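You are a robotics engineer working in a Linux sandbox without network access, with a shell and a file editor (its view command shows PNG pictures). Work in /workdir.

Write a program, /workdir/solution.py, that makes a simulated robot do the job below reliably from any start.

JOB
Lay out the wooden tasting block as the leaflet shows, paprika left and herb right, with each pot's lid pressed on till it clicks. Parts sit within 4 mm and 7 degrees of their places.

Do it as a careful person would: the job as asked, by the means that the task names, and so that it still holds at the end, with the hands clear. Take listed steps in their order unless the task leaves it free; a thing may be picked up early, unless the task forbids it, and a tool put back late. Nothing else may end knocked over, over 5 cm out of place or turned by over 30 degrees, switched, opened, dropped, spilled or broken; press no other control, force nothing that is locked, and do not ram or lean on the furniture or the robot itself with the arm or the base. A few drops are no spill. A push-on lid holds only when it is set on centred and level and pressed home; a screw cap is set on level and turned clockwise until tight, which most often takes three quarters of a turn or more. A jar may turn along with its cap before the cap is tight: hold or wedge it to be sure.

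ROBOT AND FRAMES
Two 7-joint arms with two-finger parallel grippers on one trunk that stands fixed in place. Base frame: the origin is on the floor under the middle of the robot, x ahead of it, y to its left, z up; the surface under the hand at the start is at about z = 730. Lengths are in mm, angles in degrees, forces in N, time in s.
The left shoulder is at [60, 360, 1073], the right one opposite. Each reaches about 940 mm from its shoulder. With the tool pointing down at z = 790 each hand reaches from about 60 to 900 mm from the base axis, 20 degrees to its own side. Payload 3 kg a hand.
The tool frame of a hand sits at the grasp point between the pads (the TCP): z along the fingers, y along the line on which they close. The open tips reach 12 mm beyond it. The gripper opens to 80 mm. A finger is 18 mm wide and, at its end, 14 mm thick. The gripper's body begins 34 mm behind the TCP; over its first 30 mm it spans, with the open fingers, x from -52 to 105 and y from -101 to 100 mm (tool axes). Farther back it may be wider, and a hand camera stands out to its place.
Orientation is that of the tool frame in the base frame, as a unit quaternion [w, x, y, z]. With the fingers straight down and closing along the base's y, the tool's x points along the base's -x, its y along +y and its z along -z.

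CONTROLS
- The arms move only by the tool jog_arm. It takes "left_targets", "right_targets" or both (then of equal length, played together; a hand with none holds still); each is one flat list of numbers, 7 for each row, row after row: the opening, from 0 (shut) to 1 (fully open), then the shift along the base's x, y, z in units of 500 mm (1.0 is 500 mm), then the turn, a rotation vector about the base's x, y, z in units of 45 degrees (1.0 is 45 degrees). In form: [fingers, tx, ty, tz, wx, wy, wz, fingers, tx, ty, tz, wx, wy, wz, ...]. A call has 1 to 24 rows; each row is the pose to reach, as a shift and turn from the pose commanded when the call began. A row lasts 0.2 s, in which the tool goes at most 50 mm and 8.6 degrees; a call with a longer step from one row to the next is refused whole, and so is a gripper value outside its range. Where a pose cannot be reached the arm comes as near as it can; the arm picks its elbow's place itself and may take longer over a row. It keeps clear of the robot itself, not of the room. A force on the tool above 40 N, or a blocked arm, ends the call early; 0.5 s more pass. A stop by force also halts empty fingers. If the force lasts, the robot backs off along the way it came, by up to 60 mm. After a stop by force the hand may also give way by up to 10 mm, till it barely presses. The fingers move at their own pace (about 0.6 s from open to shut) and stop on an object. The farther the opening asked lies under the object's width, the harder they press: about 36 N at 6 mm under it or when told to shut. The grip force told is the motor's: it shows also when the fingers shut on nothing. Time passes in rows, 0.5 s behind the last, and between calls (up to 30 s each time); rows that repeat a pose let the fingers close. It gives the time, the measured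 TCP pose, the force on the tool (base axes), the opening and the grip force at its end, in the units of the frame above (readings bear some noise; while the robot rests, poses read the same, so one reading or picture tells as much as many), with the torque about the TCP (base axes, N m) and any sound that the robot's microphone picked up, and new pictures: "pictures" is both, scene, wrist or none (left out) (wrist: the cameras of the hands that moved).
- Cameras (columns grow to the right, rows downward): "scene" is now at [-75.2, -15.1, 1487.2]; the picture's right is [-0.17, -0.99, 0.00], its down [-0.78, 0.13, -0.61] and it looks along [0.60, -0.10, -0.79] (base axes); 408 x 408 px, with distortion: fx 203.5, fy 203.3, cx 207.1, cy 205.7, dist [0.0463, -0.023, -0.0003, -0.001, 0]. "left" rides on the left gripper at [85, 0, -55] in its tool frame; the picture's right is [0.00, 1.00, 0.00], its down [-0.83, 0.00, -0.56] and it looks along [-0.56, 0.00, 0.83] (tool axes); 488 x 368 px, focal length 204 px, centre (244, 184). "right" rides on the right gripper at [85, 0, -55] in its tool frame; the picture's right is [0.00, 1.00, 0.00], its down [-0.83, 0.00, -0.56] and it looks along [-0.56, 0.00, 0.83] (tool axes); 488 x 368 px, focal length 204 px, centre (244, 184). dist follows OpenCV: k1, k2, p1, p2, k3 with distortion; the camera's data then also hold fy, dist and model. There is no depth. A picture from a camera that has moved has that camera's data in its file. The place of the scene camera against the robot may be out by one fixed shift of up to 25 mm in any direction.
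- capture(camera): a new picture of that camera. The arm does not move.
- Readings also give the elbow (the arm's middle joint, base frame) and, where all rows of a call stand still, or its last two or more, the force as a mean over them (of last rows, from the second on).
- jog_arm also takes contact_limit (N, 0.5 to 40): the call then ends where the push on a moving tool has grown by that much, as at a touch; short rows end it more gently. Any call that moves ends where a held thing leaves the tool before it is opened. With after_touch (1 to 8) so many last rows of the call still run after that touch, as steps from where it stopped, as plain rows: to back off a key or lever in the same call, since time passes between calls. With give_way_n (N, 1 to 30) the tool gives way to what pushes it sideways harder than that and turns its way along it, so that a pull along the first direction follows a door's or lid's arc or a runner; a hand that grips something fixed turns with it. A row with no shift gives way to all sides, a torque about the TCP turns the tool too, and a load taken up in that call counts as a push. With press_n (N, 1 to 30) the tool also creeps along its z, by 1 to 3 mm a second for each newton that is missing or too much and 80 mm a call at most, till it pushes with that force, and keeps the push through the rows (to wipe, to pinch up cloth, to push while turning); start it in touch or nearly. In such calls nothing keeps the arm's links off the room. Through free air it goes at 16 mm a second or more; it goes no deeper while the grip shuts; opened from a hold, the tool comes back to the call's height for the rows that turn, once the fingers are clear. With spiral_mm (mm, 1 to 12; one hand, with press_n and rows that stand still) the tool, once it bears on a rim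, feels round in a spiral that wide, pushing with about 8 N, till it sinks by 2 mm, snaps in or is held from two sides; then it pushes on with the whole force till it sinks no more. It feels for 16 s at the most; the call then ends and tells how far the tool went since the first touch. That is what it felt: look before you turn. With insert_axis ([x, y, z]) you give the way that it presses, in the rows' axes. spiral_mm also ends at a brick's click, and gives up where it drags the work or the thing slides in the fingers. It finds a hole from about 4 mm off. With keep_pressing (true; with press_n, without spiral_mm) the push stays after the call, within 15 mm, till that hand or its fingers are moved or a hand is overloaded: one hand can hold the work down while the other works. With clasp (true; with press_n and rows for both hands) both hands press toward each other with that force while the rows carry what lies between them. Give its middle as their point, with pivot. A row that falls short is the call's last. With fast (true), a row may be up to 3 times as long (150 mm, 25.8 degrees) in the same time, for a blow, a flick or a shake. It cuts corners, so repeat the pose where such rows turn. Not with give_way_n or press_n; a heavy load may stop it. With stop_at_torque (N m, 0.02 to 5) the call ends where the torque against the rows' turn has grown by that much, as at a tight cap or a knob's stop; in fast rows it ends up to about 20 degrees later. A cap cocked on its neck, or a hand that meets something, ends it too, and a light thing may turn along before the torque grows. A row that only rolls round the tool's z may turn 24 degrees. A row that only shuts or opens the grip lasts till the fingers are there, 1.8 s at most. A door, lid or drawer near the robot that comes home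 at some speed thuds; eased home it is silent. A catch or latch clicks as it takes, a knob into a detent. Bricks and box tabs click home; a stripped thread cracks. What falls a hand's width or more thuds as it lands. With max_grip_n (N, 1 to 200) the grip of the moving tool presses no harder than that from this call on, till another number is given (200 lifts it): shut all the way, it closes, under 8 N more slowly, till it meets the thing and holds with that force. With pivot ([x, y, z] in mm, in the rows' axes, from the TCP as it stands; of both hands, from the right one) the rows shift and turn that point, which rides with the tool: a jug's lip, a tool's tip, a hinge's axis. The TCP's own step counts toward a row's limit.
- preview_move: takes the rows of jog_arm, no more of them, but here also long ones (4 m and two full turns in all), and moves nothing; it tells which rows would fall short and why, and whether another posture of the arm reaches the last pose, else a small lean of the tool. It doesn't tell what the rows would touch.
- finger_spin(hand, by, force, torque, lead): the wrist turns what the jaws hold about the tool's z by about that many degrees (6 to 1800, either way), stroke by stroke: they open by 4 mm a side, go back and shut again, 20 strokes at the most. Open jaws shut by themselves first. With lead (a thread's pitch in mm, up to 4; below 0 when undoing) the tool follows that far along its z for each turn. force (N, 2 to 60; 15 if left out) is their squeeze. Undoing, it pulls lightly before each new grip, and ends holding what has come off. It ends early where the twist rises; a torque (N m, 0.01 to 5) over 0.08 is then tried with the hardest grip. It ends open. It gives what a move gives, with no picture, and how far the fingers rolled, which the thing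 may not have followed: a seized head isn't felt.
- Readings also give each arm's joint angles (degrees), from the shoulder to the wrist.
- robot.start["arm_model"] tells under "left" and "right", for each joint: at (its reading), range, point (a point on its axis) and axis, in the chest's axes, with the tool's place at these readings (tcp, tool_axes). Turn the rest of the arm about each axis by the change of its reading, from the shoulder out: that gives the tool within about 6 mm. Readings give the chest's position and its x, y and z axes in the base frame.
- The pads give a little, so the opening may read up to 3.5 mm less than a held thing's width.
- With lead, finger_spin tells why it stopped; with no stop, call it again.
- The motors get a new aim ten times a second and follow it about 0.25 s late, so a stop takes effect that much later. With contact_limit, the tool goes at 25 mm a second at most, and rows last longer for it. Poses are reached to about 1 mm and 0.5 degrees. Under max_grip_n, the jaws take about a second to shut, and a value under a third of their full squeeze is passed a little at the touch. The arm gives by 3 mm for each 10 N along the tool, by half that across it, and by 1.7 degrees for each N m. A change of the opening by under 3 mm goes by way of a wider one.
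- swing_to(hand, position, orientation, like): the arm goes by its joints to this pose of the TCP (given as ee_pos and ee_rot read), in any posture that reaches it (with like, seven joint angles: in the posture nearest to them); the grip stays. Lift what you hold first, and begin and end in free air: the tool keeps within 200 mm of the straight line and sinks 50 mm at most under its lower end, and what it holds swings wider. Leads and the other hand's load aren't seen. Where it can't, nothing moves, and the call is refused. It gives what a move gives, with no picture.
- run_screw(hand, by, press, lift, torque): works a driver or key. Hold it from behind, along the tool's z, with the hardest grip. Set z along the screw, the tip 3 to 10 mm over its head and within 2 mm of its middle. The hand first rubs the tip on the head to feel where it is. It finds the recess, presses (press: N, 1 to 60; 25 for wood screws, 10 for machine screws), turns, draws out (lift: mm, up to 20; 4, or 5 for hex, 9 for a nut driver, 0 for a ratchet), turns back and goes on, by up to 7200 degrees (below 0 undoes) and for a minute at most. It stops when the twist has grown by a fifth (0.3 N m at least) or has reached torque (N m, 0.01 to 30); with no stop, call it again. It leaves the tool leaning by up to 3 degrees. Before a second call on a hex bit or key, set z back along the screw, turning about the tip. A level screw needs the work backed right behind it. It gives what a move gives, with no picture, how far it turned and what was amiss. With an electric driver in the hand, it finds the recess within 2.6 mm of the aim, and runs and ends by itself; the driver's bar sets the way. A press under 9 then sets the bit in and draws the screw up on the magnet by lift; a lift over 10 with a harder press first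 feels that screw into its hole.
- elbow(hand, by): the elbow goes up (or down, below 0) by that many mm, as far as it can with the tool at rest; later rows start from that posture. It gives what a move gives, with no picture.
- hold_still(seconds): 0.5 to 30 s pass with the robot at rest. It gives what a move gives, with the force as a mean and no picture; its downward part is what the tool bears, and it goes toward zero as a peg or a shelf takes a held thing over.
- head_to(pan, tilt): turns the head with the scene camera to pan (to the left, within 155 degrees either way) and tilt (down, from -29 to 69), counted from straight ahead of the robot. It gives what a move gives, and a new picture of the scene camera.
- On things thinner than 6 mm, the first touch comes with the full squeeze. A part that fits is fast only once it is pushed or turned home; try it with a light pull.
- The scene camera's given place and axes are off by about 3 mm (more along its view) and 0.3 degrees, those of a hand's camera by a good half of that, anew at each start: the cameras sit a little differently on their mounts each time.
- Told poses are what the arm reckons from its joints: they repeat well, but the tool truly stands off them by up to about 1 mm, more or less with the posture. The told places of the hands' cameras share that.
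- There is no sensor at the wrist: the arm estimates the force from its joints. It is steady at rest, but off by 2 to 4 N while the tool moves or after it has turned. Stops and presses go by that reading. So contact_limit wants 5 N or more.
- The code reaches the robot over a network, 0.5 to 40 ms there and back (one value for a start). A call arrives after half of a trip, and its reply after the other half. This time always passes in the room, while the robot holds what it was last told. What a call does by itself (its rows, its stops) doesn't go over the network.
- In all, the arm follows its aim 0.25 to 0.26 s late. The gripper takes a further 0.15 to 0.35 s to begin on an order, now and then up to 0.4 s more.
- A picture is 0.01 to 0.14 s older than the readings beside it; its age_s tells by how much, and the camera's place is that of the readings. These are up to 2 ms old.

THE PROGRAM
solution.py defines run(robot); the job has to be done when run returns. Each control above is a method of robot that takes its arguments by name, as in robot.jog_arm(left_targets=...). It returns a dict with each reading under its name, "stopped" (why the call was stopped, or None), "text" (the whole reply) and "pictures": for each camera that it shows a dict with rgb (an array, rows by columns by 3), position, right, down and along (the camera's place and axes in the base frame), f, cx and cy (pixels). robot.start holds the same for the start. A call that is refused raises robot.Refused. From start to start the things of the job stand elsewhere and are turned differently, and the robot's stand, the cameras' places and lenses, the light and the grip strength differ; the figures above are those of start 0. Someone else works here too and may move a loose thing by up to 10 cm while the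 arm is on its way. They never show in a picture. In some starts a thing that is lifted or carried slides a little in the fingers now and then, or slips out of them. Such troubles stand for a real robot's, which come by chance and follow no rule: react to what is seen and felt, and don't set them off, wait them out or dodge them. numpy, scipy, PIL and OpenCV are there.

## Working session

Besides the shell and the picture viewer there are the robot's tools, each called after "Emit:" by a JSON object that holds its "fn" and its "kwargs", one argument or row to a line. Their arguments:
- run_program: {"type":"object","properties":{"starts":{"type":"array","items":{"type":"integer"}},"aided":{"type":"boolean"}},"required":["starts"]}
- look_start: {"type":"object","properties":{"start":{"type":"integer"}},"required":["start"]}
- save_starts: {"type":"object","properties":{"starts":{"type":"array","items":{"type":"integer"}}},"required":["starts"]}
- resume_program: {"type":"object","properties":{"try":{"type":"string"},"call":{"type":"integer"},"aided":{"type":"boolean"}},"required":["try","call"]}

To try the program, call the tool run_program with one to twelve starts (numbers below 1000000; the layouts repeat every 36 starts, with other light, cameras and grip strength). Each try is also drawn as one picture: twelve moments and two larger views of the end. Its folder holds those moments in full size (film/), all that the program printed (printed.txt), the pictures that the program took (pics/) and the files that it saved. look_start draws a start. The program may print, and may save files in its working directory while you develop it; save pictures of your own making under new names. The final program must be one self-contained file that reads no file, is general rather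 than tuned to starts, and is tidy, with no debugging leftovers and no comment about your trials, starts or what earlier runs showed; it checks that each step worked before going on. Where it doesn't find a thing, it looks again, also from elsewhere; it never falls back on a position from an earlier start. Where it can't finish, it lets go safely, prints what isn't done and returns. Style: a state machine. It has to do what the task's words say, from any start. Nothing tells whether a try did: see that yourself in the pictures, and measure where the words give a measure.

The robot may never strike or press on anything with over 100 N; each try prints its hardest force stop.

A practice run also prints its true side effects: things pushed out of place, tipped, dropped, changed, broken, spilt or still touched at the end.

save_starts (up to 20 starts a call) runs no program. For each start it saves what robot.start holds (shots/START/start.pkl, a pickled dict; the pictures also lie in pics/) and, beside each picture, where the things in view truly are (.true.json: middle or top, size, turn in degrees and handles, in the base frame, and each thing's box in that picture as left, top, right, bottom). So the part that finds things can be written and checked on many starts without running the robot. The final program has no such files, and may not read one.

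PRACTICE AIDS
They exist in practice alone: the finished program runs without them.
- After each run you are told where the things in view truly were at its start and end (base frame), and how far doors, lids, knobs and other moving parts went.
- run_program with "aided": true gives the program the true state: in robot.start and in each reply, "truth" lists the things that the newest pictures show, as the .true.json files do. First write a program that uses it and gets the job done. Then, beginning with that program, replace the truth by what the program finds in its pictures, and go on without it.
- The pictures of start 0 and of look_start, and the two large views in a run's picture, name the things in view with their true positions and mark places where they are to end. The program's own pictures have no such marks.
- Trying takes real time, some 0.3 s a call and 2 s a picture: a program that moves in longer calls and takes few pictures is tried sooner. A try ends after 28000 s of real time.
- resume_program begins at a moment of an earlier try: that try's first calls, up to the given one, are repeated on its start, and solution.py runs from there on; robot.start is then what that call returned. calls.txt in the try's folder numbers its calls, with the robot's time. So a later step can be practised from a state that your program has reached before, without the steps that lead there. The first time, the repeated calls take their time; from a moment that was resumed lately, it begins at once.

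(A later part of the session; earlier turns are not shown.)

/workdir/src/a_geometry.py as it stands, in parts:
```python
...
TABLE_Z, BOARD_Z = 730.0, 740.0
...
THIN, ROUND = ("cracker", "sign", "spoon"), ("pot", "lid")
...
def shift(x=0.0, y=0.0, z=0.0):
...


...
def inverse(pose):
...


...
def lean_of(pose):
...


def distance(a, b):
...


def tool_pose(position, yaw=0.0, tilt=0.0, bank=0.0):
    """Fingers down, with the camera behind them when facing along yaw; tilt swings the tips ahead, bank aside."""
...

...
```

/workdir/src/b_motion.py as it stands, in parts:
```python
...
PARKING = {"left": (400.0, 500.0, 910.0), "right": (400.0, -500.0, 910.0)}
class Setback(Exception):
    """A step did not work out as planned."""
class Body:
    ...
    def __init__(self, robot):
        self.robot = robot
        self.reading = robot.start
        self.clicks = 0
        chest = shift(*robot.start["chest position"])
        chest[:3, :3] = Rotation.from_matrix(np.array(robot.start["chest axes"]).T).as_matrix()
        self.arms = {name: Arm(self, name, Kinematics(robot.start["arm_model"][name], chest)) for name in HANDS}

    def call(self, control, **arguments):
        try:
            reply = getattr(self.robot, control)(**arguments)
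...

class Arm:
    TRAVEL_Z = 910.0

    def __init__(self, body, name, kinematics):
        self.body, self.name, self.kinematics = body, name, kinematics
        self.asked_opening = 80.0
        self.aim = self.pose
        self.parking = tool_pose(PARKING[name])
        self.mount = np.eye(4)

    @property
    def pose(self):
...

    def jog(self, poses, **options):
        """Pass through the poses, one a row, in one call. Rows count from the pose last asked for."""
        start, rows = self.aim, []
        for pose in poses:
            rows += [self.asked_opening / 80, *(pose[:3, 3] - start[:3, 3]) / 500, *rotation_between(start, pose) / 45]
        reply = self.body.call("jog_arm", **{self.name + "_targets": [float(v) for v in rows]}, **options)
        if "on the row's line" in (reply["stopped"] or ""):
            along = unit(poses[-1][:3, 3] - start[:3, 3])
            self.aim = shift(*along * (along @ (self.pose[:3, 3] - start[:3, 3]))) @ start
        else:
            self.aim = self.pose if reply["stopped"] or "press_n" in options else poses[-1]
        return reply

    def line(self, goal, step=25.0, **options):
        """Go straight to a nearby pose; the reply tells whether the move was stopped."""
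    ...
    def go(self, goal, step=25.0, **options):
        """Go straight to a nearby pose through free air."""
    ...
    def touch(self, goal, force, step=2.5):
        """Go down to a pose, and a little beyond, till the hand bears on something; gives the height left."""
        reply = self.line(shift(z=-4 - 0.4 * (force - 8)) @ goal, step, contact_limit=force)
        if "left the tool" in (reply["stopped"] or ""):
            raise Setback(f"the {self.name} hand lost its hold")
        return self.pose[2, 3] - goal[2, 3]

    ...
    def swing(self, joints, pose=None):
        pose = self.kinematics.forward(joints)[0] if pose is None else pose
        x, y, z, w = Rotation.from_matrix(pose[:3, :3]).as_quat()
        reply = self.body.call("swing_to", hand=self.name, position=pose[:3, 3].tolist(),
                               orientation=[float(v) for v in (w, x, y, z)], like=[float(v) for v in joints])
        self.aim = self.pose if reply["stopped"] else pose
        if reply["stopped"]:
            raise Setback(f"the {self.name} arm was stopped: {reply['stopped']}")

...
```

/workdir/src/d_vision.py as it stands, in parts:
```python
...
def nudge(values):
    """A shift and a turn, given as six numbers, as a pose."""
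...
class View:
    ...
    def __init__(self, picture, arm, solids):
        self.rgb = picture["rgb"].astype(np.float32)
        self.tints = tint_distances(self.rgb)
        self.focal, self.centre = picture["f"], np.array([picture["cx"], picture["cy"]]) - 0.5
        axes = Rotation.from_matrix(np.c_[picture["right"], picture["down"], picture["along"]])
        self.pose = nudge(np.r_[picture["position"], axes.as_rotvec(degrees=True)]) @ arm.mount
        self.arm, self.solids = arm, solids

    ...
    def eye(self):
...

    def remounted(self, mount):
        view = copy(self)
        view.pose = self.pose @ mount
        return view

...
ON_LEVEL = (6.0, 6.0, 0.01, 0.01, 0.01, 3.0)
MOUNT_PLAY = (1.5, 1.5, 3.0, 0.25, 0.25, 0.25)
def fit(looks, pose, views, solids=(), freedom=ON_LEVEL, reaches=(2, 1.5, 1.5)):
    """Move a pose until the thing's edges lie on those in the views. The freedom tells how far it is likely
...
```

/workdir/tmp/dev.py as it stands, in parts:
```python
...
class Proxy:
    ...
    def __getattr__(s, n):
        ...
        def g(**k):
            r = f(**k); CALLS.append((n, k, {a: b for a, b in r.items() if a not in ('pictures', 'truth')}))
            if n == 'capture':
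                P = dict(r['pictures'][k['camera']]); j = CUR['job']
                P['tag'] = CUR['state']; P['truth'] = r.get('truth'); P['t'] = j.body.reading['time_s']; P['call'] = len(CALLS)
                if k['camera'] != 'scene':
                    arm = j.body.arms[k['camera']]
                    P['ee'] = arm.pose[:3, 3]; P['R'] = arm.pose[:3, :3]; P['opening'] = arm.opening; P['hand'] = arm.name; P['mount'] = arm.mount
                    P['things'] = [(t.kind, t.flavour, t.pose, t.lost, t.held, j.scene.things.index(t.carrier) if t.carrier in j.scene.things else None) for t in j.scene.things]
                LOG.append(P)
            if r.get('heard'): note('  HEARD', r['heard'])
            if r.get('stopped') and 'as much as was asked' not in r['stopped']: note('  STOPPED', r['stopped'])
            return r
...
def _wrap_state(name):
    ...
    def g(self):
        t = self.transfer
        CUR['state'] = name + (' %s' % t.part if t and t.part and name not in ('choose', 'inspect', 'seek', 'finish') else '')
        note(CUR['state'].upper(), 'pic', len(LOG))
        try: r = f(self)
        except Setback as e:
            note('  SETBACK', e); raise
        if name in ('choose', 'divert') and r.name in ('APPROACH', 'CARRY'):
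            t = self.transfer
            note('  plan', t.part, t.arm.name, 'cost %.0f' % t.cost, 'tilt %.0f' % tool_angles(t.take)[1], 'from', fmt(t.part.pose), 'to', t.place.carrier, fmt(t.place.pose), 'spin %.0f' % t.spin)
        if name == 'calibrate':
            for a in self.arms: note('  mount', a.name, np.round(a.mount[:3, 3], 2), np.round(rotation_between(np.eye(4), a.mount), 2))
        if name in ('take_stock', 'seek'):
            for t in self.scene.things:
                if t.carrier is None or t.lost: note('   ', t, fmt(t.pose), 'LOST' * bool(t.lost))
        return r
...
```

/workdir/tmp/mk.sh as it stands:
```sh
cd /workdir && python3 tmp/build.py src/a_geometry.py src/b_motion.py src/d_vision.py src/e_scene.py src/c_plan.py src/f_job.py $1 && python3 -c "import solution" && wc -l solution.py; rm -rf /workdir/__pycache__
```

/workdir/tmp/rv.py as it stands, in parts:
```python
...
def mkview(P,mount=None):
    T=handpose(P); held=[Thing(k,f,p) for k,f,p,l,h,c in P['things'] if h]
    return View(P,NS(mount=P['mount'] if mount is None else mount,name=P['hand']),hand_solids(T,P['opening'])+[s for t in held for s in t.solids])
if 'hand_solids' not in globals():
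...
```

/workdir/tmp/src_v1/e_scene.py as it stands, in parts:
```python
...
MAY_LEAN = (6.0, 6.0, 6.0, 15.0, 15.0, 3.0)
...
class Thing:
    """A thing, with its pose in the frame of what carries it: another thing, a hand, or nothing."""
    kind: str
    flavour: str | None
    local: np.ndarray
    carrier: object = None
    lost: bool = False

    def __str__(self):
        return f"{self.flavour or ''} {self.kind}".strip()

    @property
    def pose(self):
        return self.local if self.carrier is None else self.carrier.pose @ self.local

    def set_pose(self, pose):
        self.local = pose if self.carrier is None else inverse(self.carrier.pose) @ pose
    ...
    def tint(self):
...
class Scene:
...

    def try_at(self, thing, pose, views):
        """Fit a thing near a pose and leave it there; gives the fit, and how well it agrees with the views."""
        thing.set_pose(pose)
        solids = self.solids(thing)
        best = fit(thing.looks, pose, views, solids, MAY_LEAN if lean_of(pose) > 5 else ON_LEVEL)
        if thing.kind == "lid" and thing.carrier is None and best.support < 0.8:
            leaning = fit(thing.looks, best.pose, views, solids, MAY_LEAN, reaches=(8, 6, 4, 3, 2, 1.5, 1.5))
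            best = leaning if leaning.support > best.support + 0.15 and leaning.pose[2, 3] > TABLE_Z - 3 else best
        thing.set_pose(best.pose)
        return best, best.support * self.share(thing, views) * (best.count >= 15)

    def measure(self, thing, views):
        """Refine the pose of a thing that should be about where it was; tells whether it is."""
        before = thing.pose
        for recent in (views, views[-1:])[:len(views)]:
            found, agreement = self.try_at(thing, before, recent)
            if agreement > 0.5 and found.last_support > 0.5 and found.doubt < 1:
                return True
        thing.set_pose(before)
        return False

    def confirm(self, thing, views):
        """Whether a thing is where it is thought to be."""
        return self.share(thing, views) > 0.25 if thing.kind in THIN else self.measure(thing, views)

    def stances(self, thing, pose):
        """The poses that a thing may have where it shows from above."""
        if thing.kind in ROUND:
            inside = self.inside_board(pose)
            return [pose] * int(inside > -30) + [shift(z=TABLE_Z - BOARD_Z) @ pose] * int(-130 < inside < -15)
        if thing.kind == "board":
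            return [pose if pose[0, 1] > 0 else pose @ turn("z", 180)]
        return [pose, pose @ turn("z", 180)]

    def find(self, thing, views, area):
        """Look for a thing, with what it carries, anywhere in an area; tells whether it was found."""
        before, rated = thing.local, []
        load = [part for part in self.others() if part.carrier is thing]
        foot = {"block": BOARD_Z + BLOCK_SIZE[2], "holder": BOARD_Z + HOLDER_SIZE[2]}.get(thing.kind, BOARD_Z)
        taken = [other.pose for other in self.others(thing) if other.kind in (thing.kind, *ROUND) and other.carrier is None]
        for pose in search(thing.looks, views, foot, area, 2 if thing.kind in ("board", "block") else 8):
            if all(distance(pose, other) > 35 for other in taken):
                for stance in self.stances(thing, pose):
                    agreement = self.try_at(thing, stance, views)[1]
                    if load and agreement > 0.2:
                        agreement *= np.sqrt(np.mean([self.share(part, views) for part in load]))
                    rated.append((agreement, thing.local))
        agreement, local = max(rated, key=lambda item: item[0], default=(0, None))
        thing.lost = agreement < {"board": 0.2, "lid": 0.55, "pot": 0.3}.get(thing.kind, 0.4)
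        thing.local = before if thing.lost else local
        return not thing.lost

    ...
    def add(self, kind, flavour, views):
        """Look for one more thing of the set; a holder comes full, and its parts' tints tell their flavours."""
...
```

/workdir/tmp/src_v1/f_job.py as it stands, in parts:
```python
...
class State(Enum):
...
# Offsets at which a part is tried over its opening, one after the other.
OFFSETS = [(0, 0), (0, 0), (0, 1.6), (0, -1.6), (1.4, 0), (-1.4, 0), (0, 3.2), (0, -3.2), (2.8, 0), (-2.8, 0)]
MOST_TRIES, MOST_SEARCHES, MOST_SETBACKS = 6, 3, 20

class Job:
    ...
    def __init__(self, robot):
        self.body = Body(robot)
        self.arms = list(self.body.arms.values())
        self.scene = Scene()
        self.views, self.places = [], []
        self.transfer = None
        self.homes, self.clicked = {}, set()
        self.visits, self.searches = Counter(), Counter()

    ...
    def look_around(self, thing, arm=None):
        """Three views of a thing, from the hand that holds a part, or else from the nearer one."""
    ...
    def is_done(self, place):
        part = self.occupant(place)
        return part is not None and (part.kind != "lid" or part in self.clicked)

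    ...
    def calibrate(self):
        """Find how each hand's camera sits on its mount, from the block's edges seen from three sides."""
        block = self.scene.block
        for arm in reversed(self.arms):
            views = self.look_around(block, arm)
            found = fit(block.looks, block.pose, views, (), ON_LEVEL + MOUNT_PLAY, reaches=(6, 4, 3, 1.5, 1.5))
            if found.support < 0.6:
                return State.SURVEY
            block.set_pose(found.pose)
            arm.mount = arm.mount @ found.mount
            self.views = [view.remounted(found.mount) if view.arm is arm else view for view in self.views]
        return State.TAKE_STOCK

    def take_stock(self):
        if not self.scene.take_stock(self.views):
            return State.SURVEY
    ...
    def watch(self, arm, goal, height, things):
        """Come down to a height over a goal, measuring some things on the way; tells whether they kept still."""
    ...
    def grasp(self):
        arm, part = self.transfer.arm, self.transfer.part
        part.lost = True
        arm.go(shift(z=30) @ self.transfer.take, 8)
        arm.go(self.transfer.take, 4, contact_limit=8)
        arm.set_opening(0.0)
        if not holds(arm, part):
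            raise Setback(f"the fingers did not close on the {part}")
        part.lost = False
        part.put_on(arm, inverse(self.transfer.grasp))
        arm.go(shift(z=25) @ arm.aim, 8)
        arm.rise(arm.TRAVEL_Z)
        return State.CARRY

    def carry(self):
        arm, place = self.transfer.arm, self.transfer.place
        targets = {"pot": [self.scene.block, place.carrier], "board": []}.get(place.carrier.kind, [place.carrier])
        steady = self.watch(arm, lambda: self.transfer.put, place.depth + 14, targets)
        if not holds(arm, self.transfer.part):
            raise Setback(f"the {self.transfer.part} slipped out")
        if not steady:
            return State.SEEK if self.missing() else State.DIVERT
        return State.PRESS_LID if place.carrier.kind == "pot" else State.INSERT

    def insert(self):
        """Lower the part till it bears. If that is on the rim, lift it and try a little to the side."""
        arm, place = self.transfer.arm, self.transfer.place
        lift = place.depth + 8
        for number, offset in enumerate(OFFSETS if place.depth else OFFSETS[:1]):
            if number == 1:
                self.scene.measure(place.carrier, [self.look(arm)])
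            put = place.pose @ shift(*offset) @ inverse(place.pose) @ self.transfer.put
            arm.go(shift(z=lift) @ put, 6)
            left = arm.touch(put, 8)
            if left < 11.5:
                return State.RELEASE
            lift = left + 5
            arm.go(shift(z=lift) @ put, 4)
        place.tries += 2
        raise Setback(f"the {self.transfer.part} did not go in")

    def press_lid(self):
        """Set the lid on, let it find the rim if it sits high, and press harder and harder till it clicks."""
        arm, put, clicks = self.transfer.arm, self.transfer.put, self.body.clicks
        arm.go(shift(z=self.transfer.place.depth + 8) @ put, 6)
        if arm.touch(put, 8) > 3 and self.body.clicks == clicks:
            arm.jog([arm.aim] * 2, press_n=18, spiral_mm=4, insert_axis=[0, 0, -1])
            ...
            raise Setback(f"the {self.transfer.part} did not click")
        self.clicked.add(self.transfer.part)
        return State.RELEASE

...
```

```bash
cd /workdir; cat > tmp/ed.py <<'E'
def sub(p,old,new):
    p='/workdir/src/'+p; s=open(p).read(); assert s.count(old)==1,(p,s.count(old),old); open(p,'w').write(s.replace(old,new))
def between(p,a,b,new):
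    p='/workdir/src/'+p; s=open(p).read(); i=s.index(a); j=s.index(b,i) if b else len(s); open(p,'w').write(s[:i]+new+s[j:])
E
cd tmp; python3 - <<'E'
from ed import *
sub('b_motion.py','''        self.asked_opening = 80.0
        self.aim = self.pose
        self.parking = tool_pose(PARKING[name])
        self.mount = np.eye(4)
''','''        self.bias, self.mount = np.eye(4), np.eye(4)
        self.asked_opening = 80.0
        self.aim = self.pose
        self.parking = tool_pose(PARKING[name])
''')
sub('b_motion.py','''class Arm:
''','''class Arm:
    """An arm with its hand. The bias corrects the places that it tells, the mount those of its camera."""

''')
sub('b_motion.py','''as_matrix()
        return pose

    @property
    def joints''','''as_matrix()
        return self.bias @ pose

    @property
    def joints''')
sub('b_motion.py','position=pose[:3, 3].tolist(),','position=(inverse(self.bias) @ pose)[:3, 3].tolist(),')
sub('b_motion.py','shift(z=-4 - 0.4 * (force - 8))','shift(z=-6 - 0.4 * (force - 8))')
sub('b_motion.py','''    def jog(self, poses''','''    def correct(self, bias, mount):
        self.bias, self.aim, self.mount = bias @ self.bias, bias @ self.aim, self.mount @ mount

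    def jog(self, poses''')
sub('d_vision.py','''self.pose = nudge(np.r_[picture["position"], axes.as_rotvec(degrees=True)]) @ arm.mount''','''self.pose = arm.bias @ nudge(np.r_[picture["position"], axes.as_rotvec(degrees=True)]) @ arm.mount''')
sub('d_vision.py','''    def remounted(self, mount):
        view = copy(self)
        view.pose = self.pose @ mount
''','''    def remounted(self, mount, bias=np.eye(4)):
        view = copy(self)
        view.pose = bias @ self.pose @ mount
''')
sub('e_scene.py','''    lost: bool = False
''','''    lost: bool = False
    clicked: bool = False
''')
between('e_scene.py','    def try_at(','    def stances(','''    def try_at(self, thing, pose, views):
        """Fit a thing near a pose and leave it there; gives the fit, and the share of it that has the right tint."""
        thing.set_pose(pose)
        solids = self.solids(thing)
        best = fit(thing.looks, pose, views, solids, MAY_LEAN if lean_of(pose) > 5 else ON_LEVEL)
        if thing.kind == "lid" and thing.carrier is None and best.support < 0.8:
            leaning = fit(thing.looks, best.pose, views, solids, MAY_LEAN, reaches=(8, 6, 4, 3, 2, 1.5, 1.5))
            best = leaning if leaning.support > best.support + 0.15 and leaning.pose[2, 3] > TABLE_Z - 3 else best
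        thing.set_pose(best.pose)
        return best, self.share(thing, views) * (best.count >= 15)

    def measure(self, thing, views):
        """Refine the pose of a thing that should be about where it was; tells whether it is."""
        before = thing.pose
        least_support, most_doubt = (0.4, 2.5) if thing.kind in ROUND else (0.5, 1.0)
        for recent in (views, views[-1:])[:len(views)]:
            found, share = self.try_at(thing, before, recent)
            if share > 0.35 and min(found.support, found.last_support) > least_support and found.doubt < most_doubt:
                return True
        thing.set_pose(before)
        return False

    def confirm(self, thing, views):
        """Whether a thing is where it is thought to be."""
        return self.share(thing, views) > 0.25 if thing.kind in THIN or thing.clicked else self.measure(thing, views)

''')
sub('e_scene.py','''                    agreement = self.try_at(thing, stance, views)[1]
''','''                    found, share = self.try_at(thing, stance, views)
                    agreement = found.support * share
''')
sub('f_job.py','''OFFSETS = [(0, 0), (0, 0), (0, 1.6), (0, -1.6), (1.4, 0), (-1.4, 0), (0, 3.2), (0, -3.2), (2.8, 0), (-2.8, 0)]
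''','''OFFSETS = [(0, 0), (3.5, 3.5), (0, 0), (0, 1.6), (0, -1.6), (1.4, 0), (-1.4, 0), (0, 3.2), (0, -3.2), (2.8, 0), (-2.8, 0)]
''')
sub('f_job.py','''        self.homes, self.clicked = {}, set()
''','''        self.homes = {}
''')
sub('f_job.py','part in self.clicked)','part.clicked)')
sub('f_job.py','self.clicked.add(self.transfer.part)','self.transfer.part.clicked = True')
between('f_job.py','''        """Find how each hand's camera''','        return State.TAKE_STOCK','''        """Find how each hand's camera sits on its mount, from the block's edges seen from three sides.
        The left arm is then made to agree with the right one on where the block is."""
        block = self.scene.block
        for arm in reversed(self.arms):
            views = self.look_around(block, arm)
            found = fit(block.looks, block.pose, views, (), ON_LEVEL + MOUNT_PLAY, reaches=(6, 4, 3, 1.5, 1.5))
            if found.support < 0.6:
                return State.SURVEY
            if arm.name == "right":
                block.set_pose(found.pose)
            bias = shift(*(block.pose - found.pose)[:3, 3])
            arm.correct(bias, found.mount)
            self.views = [view.remounted(found.mount, bias) if view.arm is arm else view for view in self.views]
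''')
sub('f_job.py','''        arm.go(self.transfer.take, 4, contact_limit=8)
''','''        arm.line(self.transfer.take, 4, contact_limit=8)
        if distance(arm.pose, self.transfer.take) > 3.5:
            raise Setback(f"the fingers did not get round the {part}")
''')
sub('f_job.py','''{"pot": [self.scene.block, place.carrier], "board": []}.get(place.carrier.kind, [place.carrier])
        steady = self.watch(arm, lambda: self.transfer.put, place.depth + 14, targets)
''','''{"pot": [self.scene.block], "board": []}.get(place.carrier.kind, [place.carrier])
        steady = self.watch(arm, lambda: self.transfer.put, place.depth + 24, targets)
''')
between('f_job.py','    def insert(self):','        place.tries += 2','''    def insert(self):
        """Lower the part till it bears. It may have slid down in the fingers, so where it bears early, it is
        tried a little to the side as well: it is in when it goes much deeper than it does on the rim."""
        arm, place = self.transfer.arm, self.transfer.place
        lift, rim = place.depth + 24, 0.0
        for number, offset in enumerate(OFFSETS):
            put = place.pose @ shift(*offset) @ inverse(place.pose) @ self.transfer.put
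            arm.go(shift(z=lift) @ put, 6)
            left = arm.touch(put, 8)
            if left < max(9, rim - 11) or not place.depth:
                return State.RELEASE
            rim = max(rim, left)
            lift = rim + 5 + (place.depth if number == 0 else 0)
            arm.go(shift(z=lift) @ put, 5)
''')
sub('f_job.py','''        arm.go(shift(z=self.transfer.place.depth + 8) @ put, 6)
''','''        arm.go(shift(z=self.transfer.place.depth + 14) @ put, 6)
''')
E
cd ..; python3 - <<'E'
p='/workdir/tmp/dev.py'; s=open(p).read()
s=s.replace("P['mount'] = arm.mount","P['mount'] = arm.mount; P['bias'] = arm.bias")
s=s.replace("np.round(a.mount[:3, 3], 2),","np.round(a.bias[:3, 3], 1), np.round(a.mount[:3, 3], 2),")
open(p,'w').write(s)
p='/workdir/tmp/rv.py'; s=open(p).read()
s=s.replace("NS(mount=P['mount'] if mount is None else mount,","NS(bias=P.get('bias',np.eye(4)),mount=P['mount'] if mount is None else mount,")
open(p,'w').write(s)
E
sh tmp/mk.sh tmp/dev.py; cat tmp/truth.py | head -30
```

```text
1538 solution.py
import json,pickle,numpy as np
def things(s):
    T={}; seen=set()
    for c in ['scene','left','right']:
        for t in json.load(open(f'/workdir/shots/{s}/pics/000_{c}.true.json'))['things']:
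            k=(t['name'],tuple(t['centre']))
            if k in seen: continue
            seen.add(k); T.setdefault(t['name'],[]).append(t)
    return T
```

Emit:
{"fn": "run_program", "kwargs": {
  "starts": [229,230,231,232,233,234,235,236]
}}

```text
start 229: the program ran to its end; ended at 510 s after 340 calls; force stops 0; side effects: none; picture: runs/018_start229/film.png
truly, at the start (base frame, mm): tasting block middle [564.0, -125.0, 752.0], turned 144.0 degrees; paprika cracker middle [576.0, -299.0, 777.0], turned -90.0 degrees; paprika cracker middle [576.0, 173.0, 777.0], turned -90.0 degrees; paprika cracker middle [577.0, -355.0, 777.0], turned -90.0 degrees; paprika dip pot middle [691.0, 153.0, 759.0], turned -168.0 degrees; tasting spoon middle [558.0, 67.0, 785.0], turned -90.0 degrees; paprika sign middle [595.0, -400.0, 776.0], turned -90.0 degrees; herb cracker middle [576.0, 201.0, 777.0], turned -90.0 degrees; herb cracker middle [576.0, -327.0, 777.0], turned -90.0 degrees; herb cracker middle [576.0, 145.0, 777.0], turned -90.0 degrees; herb dip pot middle [778.0, -274.0, 759.0], turned -133.0 degrees; tasting spoon middle [559.0, -433.0, 785.0], turned -90.0 degrees; herb sign middle [594.0, 100.0, 776.0], turned -90.0 degrees; orange pot lid middle [675.0, -435.0, 746.0], turned -22.0 degrees; green pot lid middle [799.0, 171.0, 746.0], turned -21.0 degrees; slotted holder middle [577.0, -366.0, 750.0], turned -90.0 degrees
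truly, at the end (base frame, mm): tasting block middle [565.0, -125.0, 752.0], turned 144.0 degrees; paprika cracker middle [605.0, -196.0, 779.0], turned 144.0 degrees; paprika cracker middle [562.0, -166.0, 779.0], turned 144.0 degrees; paprika cracker middle [583.0, -180.0, 779.0], turned 144.0 degrees; paprika dip pot middle [623.0, -121.0, 765.0], turned -115.0 degrees; tasting spoon middle [671.0, -155.0, 787.0], turned 144.0 degrees; paprika sign middle [631.0, -216.0, 778.0], turned 144.0 degrees; herb cracker middle [526.0, -140.0, 779.0], turned 144.0 degrees; herb cracker middle [485.0, -108.0, 779.0], turned 144.0 degrees; herb cracker middle [506.0, -124.0, 779.0], turned 144.0 degrees; herb dip pot middle [550.0, -67.0, 765.0], turned -90.0 degrees; herb sign middle [457.0, -89.0, 778.0], turned 144.0 degrees; orange pot lid middle [623.0, -121.0, 783.0], turned 53.0 degrees; green pot lid middle [550.0, -67.0, 783.0], turned -107.0 degrees; slotted holder middle [577.0, -366.0, 750.0], turned -90.0 degrees; red cloth middle [640.0, -614.0, 735.0], its own corners [[775.0, -543.0, 731.0], [768.0, -689.0, 731.0], [517.0, -714.0, 731.0], [510.0, -578.0, 731.0]], 56% lying open
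Done: every part is in its place, and both lids clicked.

start 230: the program ran to its end; ended at 584 s after 370 calls; force stops 0; side effects: none; picture: runs/018_start230/film.png
truly, at the start (base frame, mm): tasting block middle [718.0, -84.0, 752.0], turned -175.0 degrees; paprika cracker middle [675.0, -293.0, 777.0], turned -90.0 degrees; paprika cracker middle [675.0, 179.0, 777.0], turned -90.0 degrees; paprika cracker middle [675.0, -349.0, 777.0], turned -90.0 degrees; paprika dip pot middle [883.0, 48.0, 759.0], turned -62.0 degrees; tasting spoon middle [657.0, 73.0, 785.0], turned -90.0 degrees; paprika sign middle [693.0, -394.0, 776.0], turned -90.0 degrees; herb cracker middle [675.0, 207.0, 777.0], turned -90.0 degrees; herb cracker middle [675.0, -321.0, 777.0], turned -90.0 degrees; herb cracker middle [675.0, 151.0, 777.0], turned -90.0 degrees; herb dip pot middle [800.0, -350.0, 759.0], turned -23.0 degrees; tasting spoon middle [657.0, -427.0, 785.0], turned -90.0 degrees; herb sign middle [693.0, 106.0, 776.0], turned -90.0 degrees; orange pot lid middle [821.0, -459.0, 746.0], turned -113.0 degrees; green pot lid middle [808.0, 203.0, 746.0], turned 39.0 degrees; slotted holder middle [675.0, 140.0, 750.0], turned -90.0 degrees
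truly, at the end (base frame, mm): tasting block middle [718.0, -84.0, 752.0], turned -175.0 degrees; paprika cracker middle [743.0, -118.0, 779.0], turned -175.0 degrees; paprika cracker middle [795.0, -114.0, 779.0], turned -175.0 degrees; paprika cracker middle [769.0, -116.0, 779.0], turned -175.0 degrees; paprika dip pot middle [759.0, -43.0, 765.0], turned -174.0 degrees; tasting spoon middle [819.0, -37.0, 787.0], turned -175.0 degrees; paprika sign middle [828.0, -110.0, 778.0], turned -175.0 degrees; herb cracker middle [673.0, -122.0, 779.0], turned -175.0 degrees; herb cracker middle [700.0, -122.0, 779.0], turned -175.0 degrees; herb cracker middle [647.0, -125.0, 779.0], turned -175.0 degrees; herb dip pot middle [670.0, -51.0, 765.0], turned 64.0 degrees; herb sign middle [614.0, -128.0, 778.0], turned -175.0 degrees; orange pot lid middle [759.0, -43.0, 783.0], turned -34.0 degrees; green pot lid middle [670.0, -51.0, 783.0], turned -13.0 degrees; slotted holder middle [675.0, -360.0, 750.0], turned -90.0 degrees; red cloth middle [740.0, -614.0, 735.0], its own corners [[875.0, -543.0, 731.0], [868.0, -689.0, 731.0], [617.0, -714.0, 731.0], [610.0, -578.0, 731.0]], 56% lying open
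Done: every part is in its place, and both lids clicked.

start 231: the program ran to its end; ended at 533 s after 350 calls; force stops 0; side effects: none; picture: runs/018_start231/film.png
truly, at the start (base frame, mm): tasting block middle [705.0, -96.0, 752.0], turned -92.0 degrees; paprika cracker middle [659.0, -288.0, 777.0], turned -91.0 degrees; paprika cracker middle [669.0, 184.0, 777.0], turned -91.0 degrees; paprika cracker middle [658.0, -344.0, 777.0], turned -91.0 degrees; paprika dip pot middle [748.0, 95.0, 759.0], turned -56.0 degrees; tasting spoon middle [649.0, 79.0, 785.0], turned -91.0 degrees; paprika sign middle [675.0, -389.0, 776.0], turned -91.0 degrees; herb cracker middle [670.0, 212.0, 777.0], turned -91.0 degrees; herb cracker middle [658.0, -316.0, 777.0], turned -91.0 degrees; herb cracker middle [669.0, 156.0, 777.0], turned -91.0 degrees; herb dip pot middle [835.0, -219.0, 759.0], turned -31.0 degrees; tasting spoon middle [638.0, -421.0, 785.0], turned -91.0 degrees; herb sign middle [686.0, 111.0, 776.0], turned -91.0 degrees; orange pot lid middle [748.0, -399.0, 746.0], turned -133.0 degrees; green pot lid middle [888.0, 169.0, 746.0], turned 96.0 degrees; slotted holder middle [668.0, 145.0, 750.0], turned -91.0 degrees
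truly, at the end (base frame, mm): tasting block middle [705.0, -96.0, 752.0], turned -92.0 degrees; paprika cracker middle [741.0, -76.0, 779.0], turned -92.0 degrees; paprika cracker middle [743.0, -22.0, 779.0], turned -92.0 degrees; paprika cracker middle [741.0, -50.0, 779.0], turned -92.0 degrees; paprika dip pot middle [668.0, -50.0, 765.0], turned 78.0 degrees; tasting spoon middle [670.0, 9.0, 787.0], turned -92.0 degrees; paprika sign middle [745.0, 11.0, 778.0], turned -92.0 degrees; herb cracker middle [738.0, -171.0, 779.0], turned -92.0 degrees; herb cracker middle [739.0, -120.0, 779.0], turned -92.0 degrees; herb cracker middle [739.0, -146.0, 779.0], turned -92.0 degrees; herb dip pot middle [665.0, -140.0, 765.0], turned 17.0 degrees; tasting spoon middle [663.0, -198.0, 787.0], turned -92.0 degrees; herb sign middle [737.0, -205.0, 778.0], turned -92.0 degrees; orange pot lid middle [668.0, -50.0, 783.0], turned -119.0 degrees; green pot lid middle [665.0, -140.0, 783.0], turned 85.0 degrees; slotted holder middle [657.0, -355.0, 750.0], turned -91.0 degrees
Done: every part is in its place, and both lids clicked.

start 232: the program ran to its end; ended at 534 s after 358 calls; force stops 0; side effects: none; picture: runs/018_start232/film.png
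truly, at the start (base frame, mm): tasting block middle [660.0, -223.0, 752.0], turned -35.0 degrees; paprika cracker middle [665.0, -397.0, 777.0], turned -91.0 degrees; paprika cracker middle [671.0, 75.0, 777.0], turned -91.0 degrees; paprika cracker middle [664.0, -453.0, 777.0], turned -91.0 degrees; paprika dip pot middle [834.0, -6.0, 759.0], turned -38.0 degrees; tasting spoon middle [652.0, -30.0, 785.0], turned -91.0 degrees; paprika sign middle [681.0, -498.0, 776.0], turned -91.0 degrees; herb cracker middle [672.0, 103.0, 777.0], turned -91.0 degrees; herb cracker middle [664.0, -425.0, 777.0], turned -91.0 degrees; herb cracker middle [671.0, 47.0, 777.0], turned -91.0 degrees; herb dip pot middle [861.0, -344.0, 759.0], turned -14.0 degrees; tasting spoon middle [645.0, -530.0, 785.0], turned -91.0 degrees; herb sign middle [688.0, 2.0, 776.0], turned -91.0 degrees; orange pot lid middle [868.0, -550.0, 746.0], turned -15.0 degrees; green pot lid middle [823.0, 115.0, 746.0], turned -157.0 degrees; slotted holder middle [671.0, 36.0, 750.0], turned -91.0 degrees
truly, at the end (base frame, mm): tasting block middle [660.0, -223.0, 752.0], turned -35.0 degrees; paprika cracker middle [662.0, -183.0, 779.0], turned -35.0 degrees; paprika cracker middle [620.0, -152.0, 779.0], turned -35.0 degrees; paprika cracker middle [641.0, -167.0, 779.0], turned -35.0 degrees; paprika dip pot middle [602.0, -229.0, 765.0], turned -34.0 degrees; tasting spoon middle [724.0, -314.0, 787.0], turned -35.0 degrees; paprika sign middle [593.0, -133.0, 778.0], turned -35.0 degrees; herb cracker middle [699.0, -207.0, 779.0], turned -35.0 degrees; herb cracker middle [720.0, -223.0, 779.0], turned -35.0 degrees; herb cracker middle [742.0, -238.0, 779.0], turned -35.0 degrees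; herb dip pot middle [676.0, -281.0, 765.0], turned 37.0 degrees; tasting spoon middle [554.0, -195.0, 787.0], turned -35.0 degrees; herb sign middle [770.0, -257.0, 778.0], turned -35.0 degrees; orange pot lid middle [602.0, -229.0, 783.0], turned 12.0 degrees; green pot lid middle [676.0, -281.0, 783.0], turned -161.0 degrees; slotted holder middle [664.0, -464.0, 750.0], turned -91.0 degrees
Done: every part is in its place, and both lids clicked.

start 233: the program ran to its end; ended at 626 s after 402 calls; force stops 0; side effects: none; picture: runs/018_start233/film.png
truly, at the start (base frame, mm): tasting block middle [723.0, -134.0, 752.0], turned 83.0 degrees; paprika cracker middle [619.0, -307.0, 777.0], turned -90.0 degrees; paprika cracker middle [621.0, 165.0, 777.0], turned -90.0 degrees; paprika cracker middle [619.0, -363.0, 777.0], turned -90.0 degrees; paprika dip pot middle [779.0, 76.0, 759.0], turned -46.0 degrees; tasting spoon middle [603.0, 60.0, 785.0], turned -90.0 degrees; paprika sign middle [637.0, -408.0, 776.0], turned -90.0 degrees; herb cracker middle [621.0, 193.0, 777.0], turned -90.0 degrees; herb cracker middle [619.0, -335.0, 777.0], turned -90.0 degrees; herb cracker middle [621.0, 137.0, 777.0], turned -90.0 degrees; herb dip pot middle [748.0, -393.0, 759.0], turned 28.0 degrees; tasting spoon middle [601.0, -440.0, 785.0], turned -90.0 degrees; herb sign middle [639.0, 92.0, 776.0], turned -90.0 degrees; orange pot lid middle [829.0, -440.0, 746.0], turned 30.0 degrees; green pot lid middle [798.0, 160.0, 746.0], turned -32.0 degrees; spice jar middle [370.0, -573.0, 1340.0], turned 168.0 degrees
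truly, at the end (base frame, mm): tasting block middle [723.0, -134.0, 752.0], turned 83.0 degrees; paprika cracker middle [687.0, -151.0, 779.0], turned 83.0 degrees; paprika cracker middle [679.0, -202.0, 779.0], turned 83.0 degrees; paprika cracker middle [684.0, -177.0, 779.0], turned 83.0 degrees; tasting spoon middle [775.0, -35.0, 787.0], turned 83.0 degrees; paprika sign middle [674.0, -236.0, 778.0], turned 83.0 degrees; herb cracker middle [692.0, -107.0, 779.0], turned 83.0 degrees; herb cracker middle [696.0, -82.0, 779.0], turned 83.0 degrees; tasting spoon middle [748.0, -241.0, 787.0], turned 83.0 degrees; herb sign middle [703.0, -23.0, 778.0], turned 83.0 degrees; orange pot lid middle [756.0, -183.0, 783.0], turned 35.0 degrees; green pot lid middle [768.0, -94.0, 783.0], turned -87.0 degrees; slotted holder middle [619.0, -374.0, 750.0], turned -90.0 degrees; red cloth middle [690.0, -614.0, 735.0], its own corners [[825.0, -543.0, 731.0], [818.0, -689.0, 731.0], [567.0, -714.0, 731.0], [560.0, -578.0, 731.0]], 56% lying open; cream cloth middle [707.0, 400.0, 739.0], its own corners [[584.0, 305.0, 731.0], [591.0, 456.0, 731.0], [829.0, 501.0, 731.0], [828.0, 340.0, 731.0]], 43% lying open; spice jar middle [370.0, -573.0, 1340.0], turned 168.0 degrees
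Done: every part is in its place, and both lids clicked.

start 234: the program ran to its end; ended at 599 s after 412 calls; force stops 0; side effects: none; picture: runs/018_start234/film.png
truly, at the start (base frame, mm): tasting block middle [657.0, -40.0, 752.0], turned 178.0 degrees; paprika cracker middle [614.0, -286.0, 777.0], turned -90.0 degrees; paprika cracker middle [617.0, 186.0, 777.0], turned -90.0 degrees; paprika cracker middle [614.0, -342.0, 777.0], turned -90.0 degrees; paprika dip pot middle [835.0, 159.0, 759.0], turned 50.0 degrees; tasting spoon middle [598.0, 80.0, 785.0], turned -90.0 degrees; paprika sign middle [631.0, -387.0, 776.0], turned -90.0 degrees; herb cracker middle [617.0, 214.0, 777.0], turned -90.0 degrees; herb cracker middle [614.0, -314.0, 777.0], turned -90.0 degrees; herb cracker middle [616.0, 158.0, 777.0], turned -90.0 degrees; herb dip pot middle [769.0, -188.0, 759.0], turned -132.0 degrees; tasting spoon middle [595.0, -420.0, 785.0], turned -90.0 degrees; herb sign middle [634.0, 113.0, 776.0], turned -90.0 degrees; orange pot lid middle [756.0, -385.0, 746.0], turned -108.0 degrees; green pot lid middle [742.0, 186.0, 746.0], turned -90.0 degrees; slotted holder middle [616.0, 147.0, 750.0], turned -90.0 degrees
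truly, at the end (base frame, mm): tasting block middle [657.0, -39.0, 752.0], turned 178.0 degrees; paprika cracker middle [728.0, -76.0, 780.0], turned 178.0 degrees; paprika cracker middle [679.0, -74.0, 779.0], turned 177.0 degrees; paprika cracker middle [703.0, -75.0, 779.0], turned 178.0 degrees; paprika dip pot middle [705.0, -2.0, 765.0], turned -27.0 degrees; tasting spoon middle [763.0, -5.0, 787.0], turned 177.0 degrees; paprika sign middle [763.0, -78.0, 778.0], turned 178.0 degrees; herb cracker middle [635.0, -72.0, 779.0], turned 178.0 degrees; herb cracker middle [622.0, -243.0, 753.0], turned 90.0 degrees; herb cracker middle [609.0, -71.0, 779.0], turned 178.0 degrees; herb dip pot middle [614.0, 1.0, 765.0], turned -113.0 degrees; tasting spoon middle [555.0, 4.0, 787.0], turned 178.0 degrees; herb sign middle [547.0, -69.0, 778.0], turned 178.0 degrees; orange pot lid middle [705.0, -2.0, 783.0], turned -47.0 degrees; green pot lid middle [614.0, 1.0, 783.0], turned -124.0 degrees; slotted holder middle [613.0, -353.0, 750.0], turned -90.0 degrees
CARRY: the right arm was stopped: stopped (right hand): the held thing left the tool; the commanded pose is now the measured one
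GRASP: the right hand was stopped: stopped in row 7 (right hand): the held thing left the tool; the commanded pose is now the measured one
Not done: 1 x herb cracker

start 235: the program ran to its end; ended at 317 s after 172 calls; force stops 0; side effects: none; picture: runs/018_start235/film.png
truly, at the start (base frame, mm): tasting block middle [645.0, -212.0, 752.0], turned -112.0 degrees; paprika cracker middle [675.0, -393.0, 777.0], turned -90.0 degrees; paprika cracker middle [675.0, 79.0, 777.0], turned -90.0 degrees; paprika cracker middle [675.0, -449.0, 777.0], turned -90.0 degrees; paprika dip pot middle [812.0, -111.0, 759.0], turned 8.0 degrees; tasting spoon middle [657.0, -27.0, 785.0], turned -90.0 degrees; paprika sign middle [693.0, -494.0, 776.0], turned -90.0 degrees; herb cracker middle [675.0, 107.0, 777.0], turned -90.0 degrees; herb cracker middle [675.0, -421.0, 777.0], turned -90.0 degrees; herb cracker middle [675.0, 51.0, 777.0], turned -90.0 degrees; herb dip pot middle [833.0, -417.0, 759.0], turned 59.0 degrees; tasting spoon middle [657.0, -527.0, 785.0], turned -90.0 degrees; herb sign middle [693.0, 6.0, 776.0], turned -90.0 degrees; orange pot lid middle [791.0, -553.0, 746.0], turned 8.0 degrees; green pot lid middle [841.0, 65.0, 746.0], turned 150.0 degrees; slotted holder middle [675.0, 40.0, 750.0], turned -90.0 degrees
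truly, at the end (base frame, mm): tasting block middle [645.0, -212.0, 752.0], turned -112.0 degrees; paprika cracker middle [675.0, -393.0, 777.0], turned -90.0 degrees; paprika cracker middle [675.0, 79.0, 777.0], turned -90.0 degrees; paprika cracker middle [675.0, -449.0, 777.0], turned -90.0 degrees; paprika dip pot middle [812.0, -111.0, 759.0], turned 8.0 degrees; tasting spoon middle [657.0, -27.0, 785.0], turned -90.0 degrees; paprika sign middle [693.0, -494.0, 776.0], turned -90.0 degrees; herb cracker middle [675.0, 107.0, 777.0], turned -90.0 degrees; herb cracker middle [675.0, -421.0, 777.0], turned -90.0 degrees; herb cracker middle [675.0, 51.0, 777.0], turned -90.0 degrees; herb dip pot middle [833.0, -417.0, 759.0], turned 59.0 degrees; tasting spoon middle [657.0, -527.0, 785.0], turned -90.0 degrees; herb sign middle [693.0, 6.0, 776.0], turned -90.0 degrees; orange pot lid middle [791.0, -553.0, 746.0], turned 8.0 degrees; green pot lid middle [841.0, 65.0, 746.0], turned 150.0 degrees; slotted holder middle [675.0, -460.0, 750.0], turned -90.0 degrees
Not done: the set was not found complete, so nothing was laid out.

start 236: the program ran to its end; ended at 610 s after 383 calls; force stops 0; side effects: none; picture: runs/018_start236/film.png
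truly, at the start (base frame, mm): tasting block middle [666.0, -93.0, 752.0], turned 174.0 degrees; paprika cracker middle [725.0, -243.0, 777.0], turned -90.0 degrees; paprika cracker middle [725.0, 229.0, 777.0], turned -90.0 degrees; paprika cracker middle [725.0, -299.0, 777.0], turned -90.0 degrees; paprika dip pot middle [811.0, 109.0, 759.0], turned -148.0 degrees; tasting spoon middle [707.0, 123.0, 785.0], turned -90.0 degrees; paprika sign middle [743.0, -344.0, 776.0], turned -90.0 degrees; herb cracker middle [725.0, 257.0, 777.0], turned -90.0 degrees; herb cracker middle [725.0, -271.0, 777.0], turned -90.0 degrees; herb cracker middle [725.0, 201.0, 777.0], turned -90.0 degrees; herb dip pot middle [838.0, -377.0, 759.0], turned 104.0 degrees; tasting spoon middle [707.0, -377.0, 785.0], turned -90.0 degrees; herb sign middle [743.0, 156.0, 776.0], turned -90.0 degrees; orange pot lid middle [940.0, -393.0, 746.0], turned 33.0 degrees; green pot lid middle [822.0, 194.0, 746.0], turned -157.0 degrees; slotted holder middle [725.0, 190.0, 750.0], turned -90.0 degrees
truly, at the end (base frame, mm): tasting block middle [666.0, -93.0, 752.0], turned 174.0 degrees; paprika cracker middle [685.0, -130.0, 779.0], turned 174.0 degrees; paprika cracker middle [739.0, -136.0, 779.0], turned 174.0 degrees; paprika cracker middle [711.0, -132.0, 779.0], turned 174.0 degrees; paprika dip pot middle [715.0, -61.0, 765.0], turned 153.0 degrees; tasting spoon middle [564.0, -42.0, 787.0], turned 170.0 degrees; paprika sign middle [770.0, -139.0, 778.0], turned 174.0 degrees; herb cracker middle [644.0, -127.0, 779.0], turned 174.0 degrees; herb cracker middle [591.0, -119.0, 780.0], turned 174.0 degrees; herb cracker middle [618.0, -124.0, 779.0], turned 174.0 degrees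; herb dip pot middle [625.0, -50.0, 765.0], turned -167.0 degrees; tasting spoon middle [776.0, -64.0, 787.0], turned 172.0 degrees; herb sign middle [555.0, -117.0, 778.0], turned 174.0 degrees; orange pot lid middle [715.0, -61.0, 783.0], turned 35.0 degrees; green pot lid middle [625.0, -50.0, 783.0], turned 134.0 degrees; slotted holder middle [725.0, -310.0, 750.0], turned -90.0 degrees
Done: every part is in its place, and both lids clicked.
```

```bash
cd /workdir; ls runs | tail -9; wc -l solution.py; python3 tmp/an.py 018_start 0.5 | cut -c1-150 | grep -v "^== 018_start235" | awk '!/LOST.*take_stock/ || c++<8' | head -70
```

```text
017_start227
018_start229
018_start230
018_start231
018_start232
018_start233
018_start234
018_start235
018_start236
1538 solution.py
== 018_start229 509.5 #340 END cpu 25
   271.5 #176 touch 8 left 2.8 op 3.2 | insert paprika sign pic 43
   484.7 #323 HEARD thud | carry spoon pic 76
   496.2 #328 touch 8 left 4.3 op 4.8 | insert spoon pic 78
== 018_start230 583.7 #370 END cpu 51
   442.1 #276 fit paprika lid 1 n39 s0.93 l0.93 d1.17 a1.00 move -1.5 1.0 -0.21 | approach paprika lid pic 64
   461.2 #289 touch 8 left 3.1 op 50.2 | press_lid paprika lid pic 68
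   461.2 #290 STOPPED stopped in row 2 (right hand): it sank and bears again, or is held from two sides; the commanded pose is now th | press_lid papr
   538.5 #337 touch 8 left 3.1 op 4.9 | insert spoon pic 78
== 018_start231 533.1 #350 END cpu 28
   483.3 #316 touch 8 left 5.0 op 4.7 | insert spoon pic 73
== 018_start232 534.2 #358 END cpu 30
== 018_start233 626.2 #402 END cpu 29
   287.0 #180 touch 8 left 18.1 op 3.4 | insert paprika sign pic 43
   292.6 #183 touch 8 left 18.0 op 3.4 | insert paprika sign pic 43
   296.0 #186 touch 8 left 17.9 op 3.4 | insert paprika sign pic 43
   377.9 #237 touch 8 left 14.2 op 43.0 | insert paprika pot pic 53
   383.2 #240 touch 8 left 17.7 op 43.0 | insert paprika pot pic 53
   386.9 #243 touch 8 left 15.4 op 43.0 | insert paprika pot pic 53
   557.2 #355 touch 8 left 15.5 op 5.2 | insert spoon pic 78
   562.7 #358 touch 8 left 18.1 op 5.2 | insert spoon pic 78
   566.5 #361 touch 8 left 15.0 op 5.2 | insert spoon pic 78
   600.0 #384 touch 8 left 15.3 op 5.2 | insert spoon pic 83
   605.5 #387 touch 8 left 18.1 op 5.2 | insert spoon pic 83
== 018_start234 598.7 #412 END cpu 25
   119.0 #73 touch 8 left 11.4 op 1.7 | insert paprika cracker pic 18
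   123.1 #76 touch 8 left 29.0 op 1.7 | insert paprika cracker pic 18
   128.2 #79 touch 8 left 11.0 op 1.7 | insert paprika cracker pic 18
   238.4 #159 STOPPED stopped (right hand): the held thing left the tool; the commanded pose is now the measured one | carry herb cracker pic 36
   240.6 #159 SETBACK the right arm was stopped: stopped (right hand): the held thing left the tool; the commanded pose is now the me | carry herb cra
   240.6 #159 RECOVER HERB CRACKER pic 36
   240.6 #159 SEEK pic 36
   246.1 #165 confirm herb cracker False 0.00 | seek pic 36
   246.1 #165 confirm herb cracker False 0.00 | seek pic 36
   262.2 #177 confirm herb cracker False 0.00 | seek pic 36
   262.2 #177 confirm herb cracker False 0.00 | seek pic 36
   262.2 #177 herb cracker (611.6 -193.6 847.5 y-135.8 l0.2) LOST | seek pic 36
   262.2 #177 SEEK pic 42
   269.1 #183 confirm herb cracker False 0.00 | seek pic 42
   269.1 #183 confirm herb cracker False 0.00 | seek pic 42
   284.8 #194 confirm herb cracker False 0.00 | seek pic 42
   284.8 #194 confirm herb cracker False 0.00 | seek pic 42
   284.8 #194 herb cracker (611.6 -193.6 847.5 y-135.8 l0.2) LOST | seek pic 42
   284.8 #194 SEEK pic 49
   292.2 #200 confirm herb cracker False 0.00 | seek pic 49
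   292.2 #200 confirm herb cracker False 0.00 | seek pic 49
   309.7 #212 confirm herb cracker False 0.00 | seek pic 49
   309.7 #212 confirm herb cracker False 0.00 | seek pic 49
   309.7 #212 herb cracker (611.6 -193.6 847.5 y-135.8 l0.2) LOST | seek pic 49
   399.0 #271 touch 8 left 3.8 op 42.9 | insert paprika pot pic 70
   423.2 #288 STOPPED stopped in row 7 (right hand): the held thing left the tool; the commanded pose is now the measured one | grasp herb pot pic 73
   425.1 #288 SETBACK the right hand was stopped: stopped in row 7 (right hand): the held thing left the tool; the commanded pose is  | grasp herb pot
   425.1 #288 RECOVER HERB POT pic 73
   426.0 #289 SEEK pic 73
   431.8 #295 herb cracker (611.6 -193.6 847.5 y-135.8 l0.2) LOST | seek pic 73
   454.3 #311 touch 8 left 3.6 op 42.9 | insert herb pot pic 80
   57.6 #36 holder (0.0 0.0 0.0 y0.0 l0.0) LOST | take_stock pic 9
   57.6 #36 cracker (-67.0 0.0 -16.0 y0.0 l0.0) LOST | take_stock pic 9
   57.6 #36 cracker (-39.0 0.0 -16.0 y0.0 l0.0) LOST | take_stock pic 9
   57.6 #36 cracker (-11.0 0.0 -16.0 y0.0 l0.0) LOST | take_stock pic 9
   57.6 #36 sign (34.0 18.0 -16.0 y0.0 l0.0) LOST | take_stock pic 9
   57.6 #36 spoon (67.0 -18.0 -16.0 y0.0 l0.0) LOST | take_stock pic 9
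   57.6 #36 SURVEY pic 9
   107.9 #63 holder (0.0 0.0 0.0 y0.0 l0.0) LOST | take_stock pic 19
   107.9 #63 cracker (-67.0 0.0 -16.0 y0.0 l0.0) LOST | take_stock pic 19
   107.9 #63 SURVEY pic 19
   156.7 #90 SURVEY pic 29
   203.2 #115 SURVEY pic 38
   250.9 #142 SURVEY pic 48
   299.6 #169 SURVEY pic 58
```

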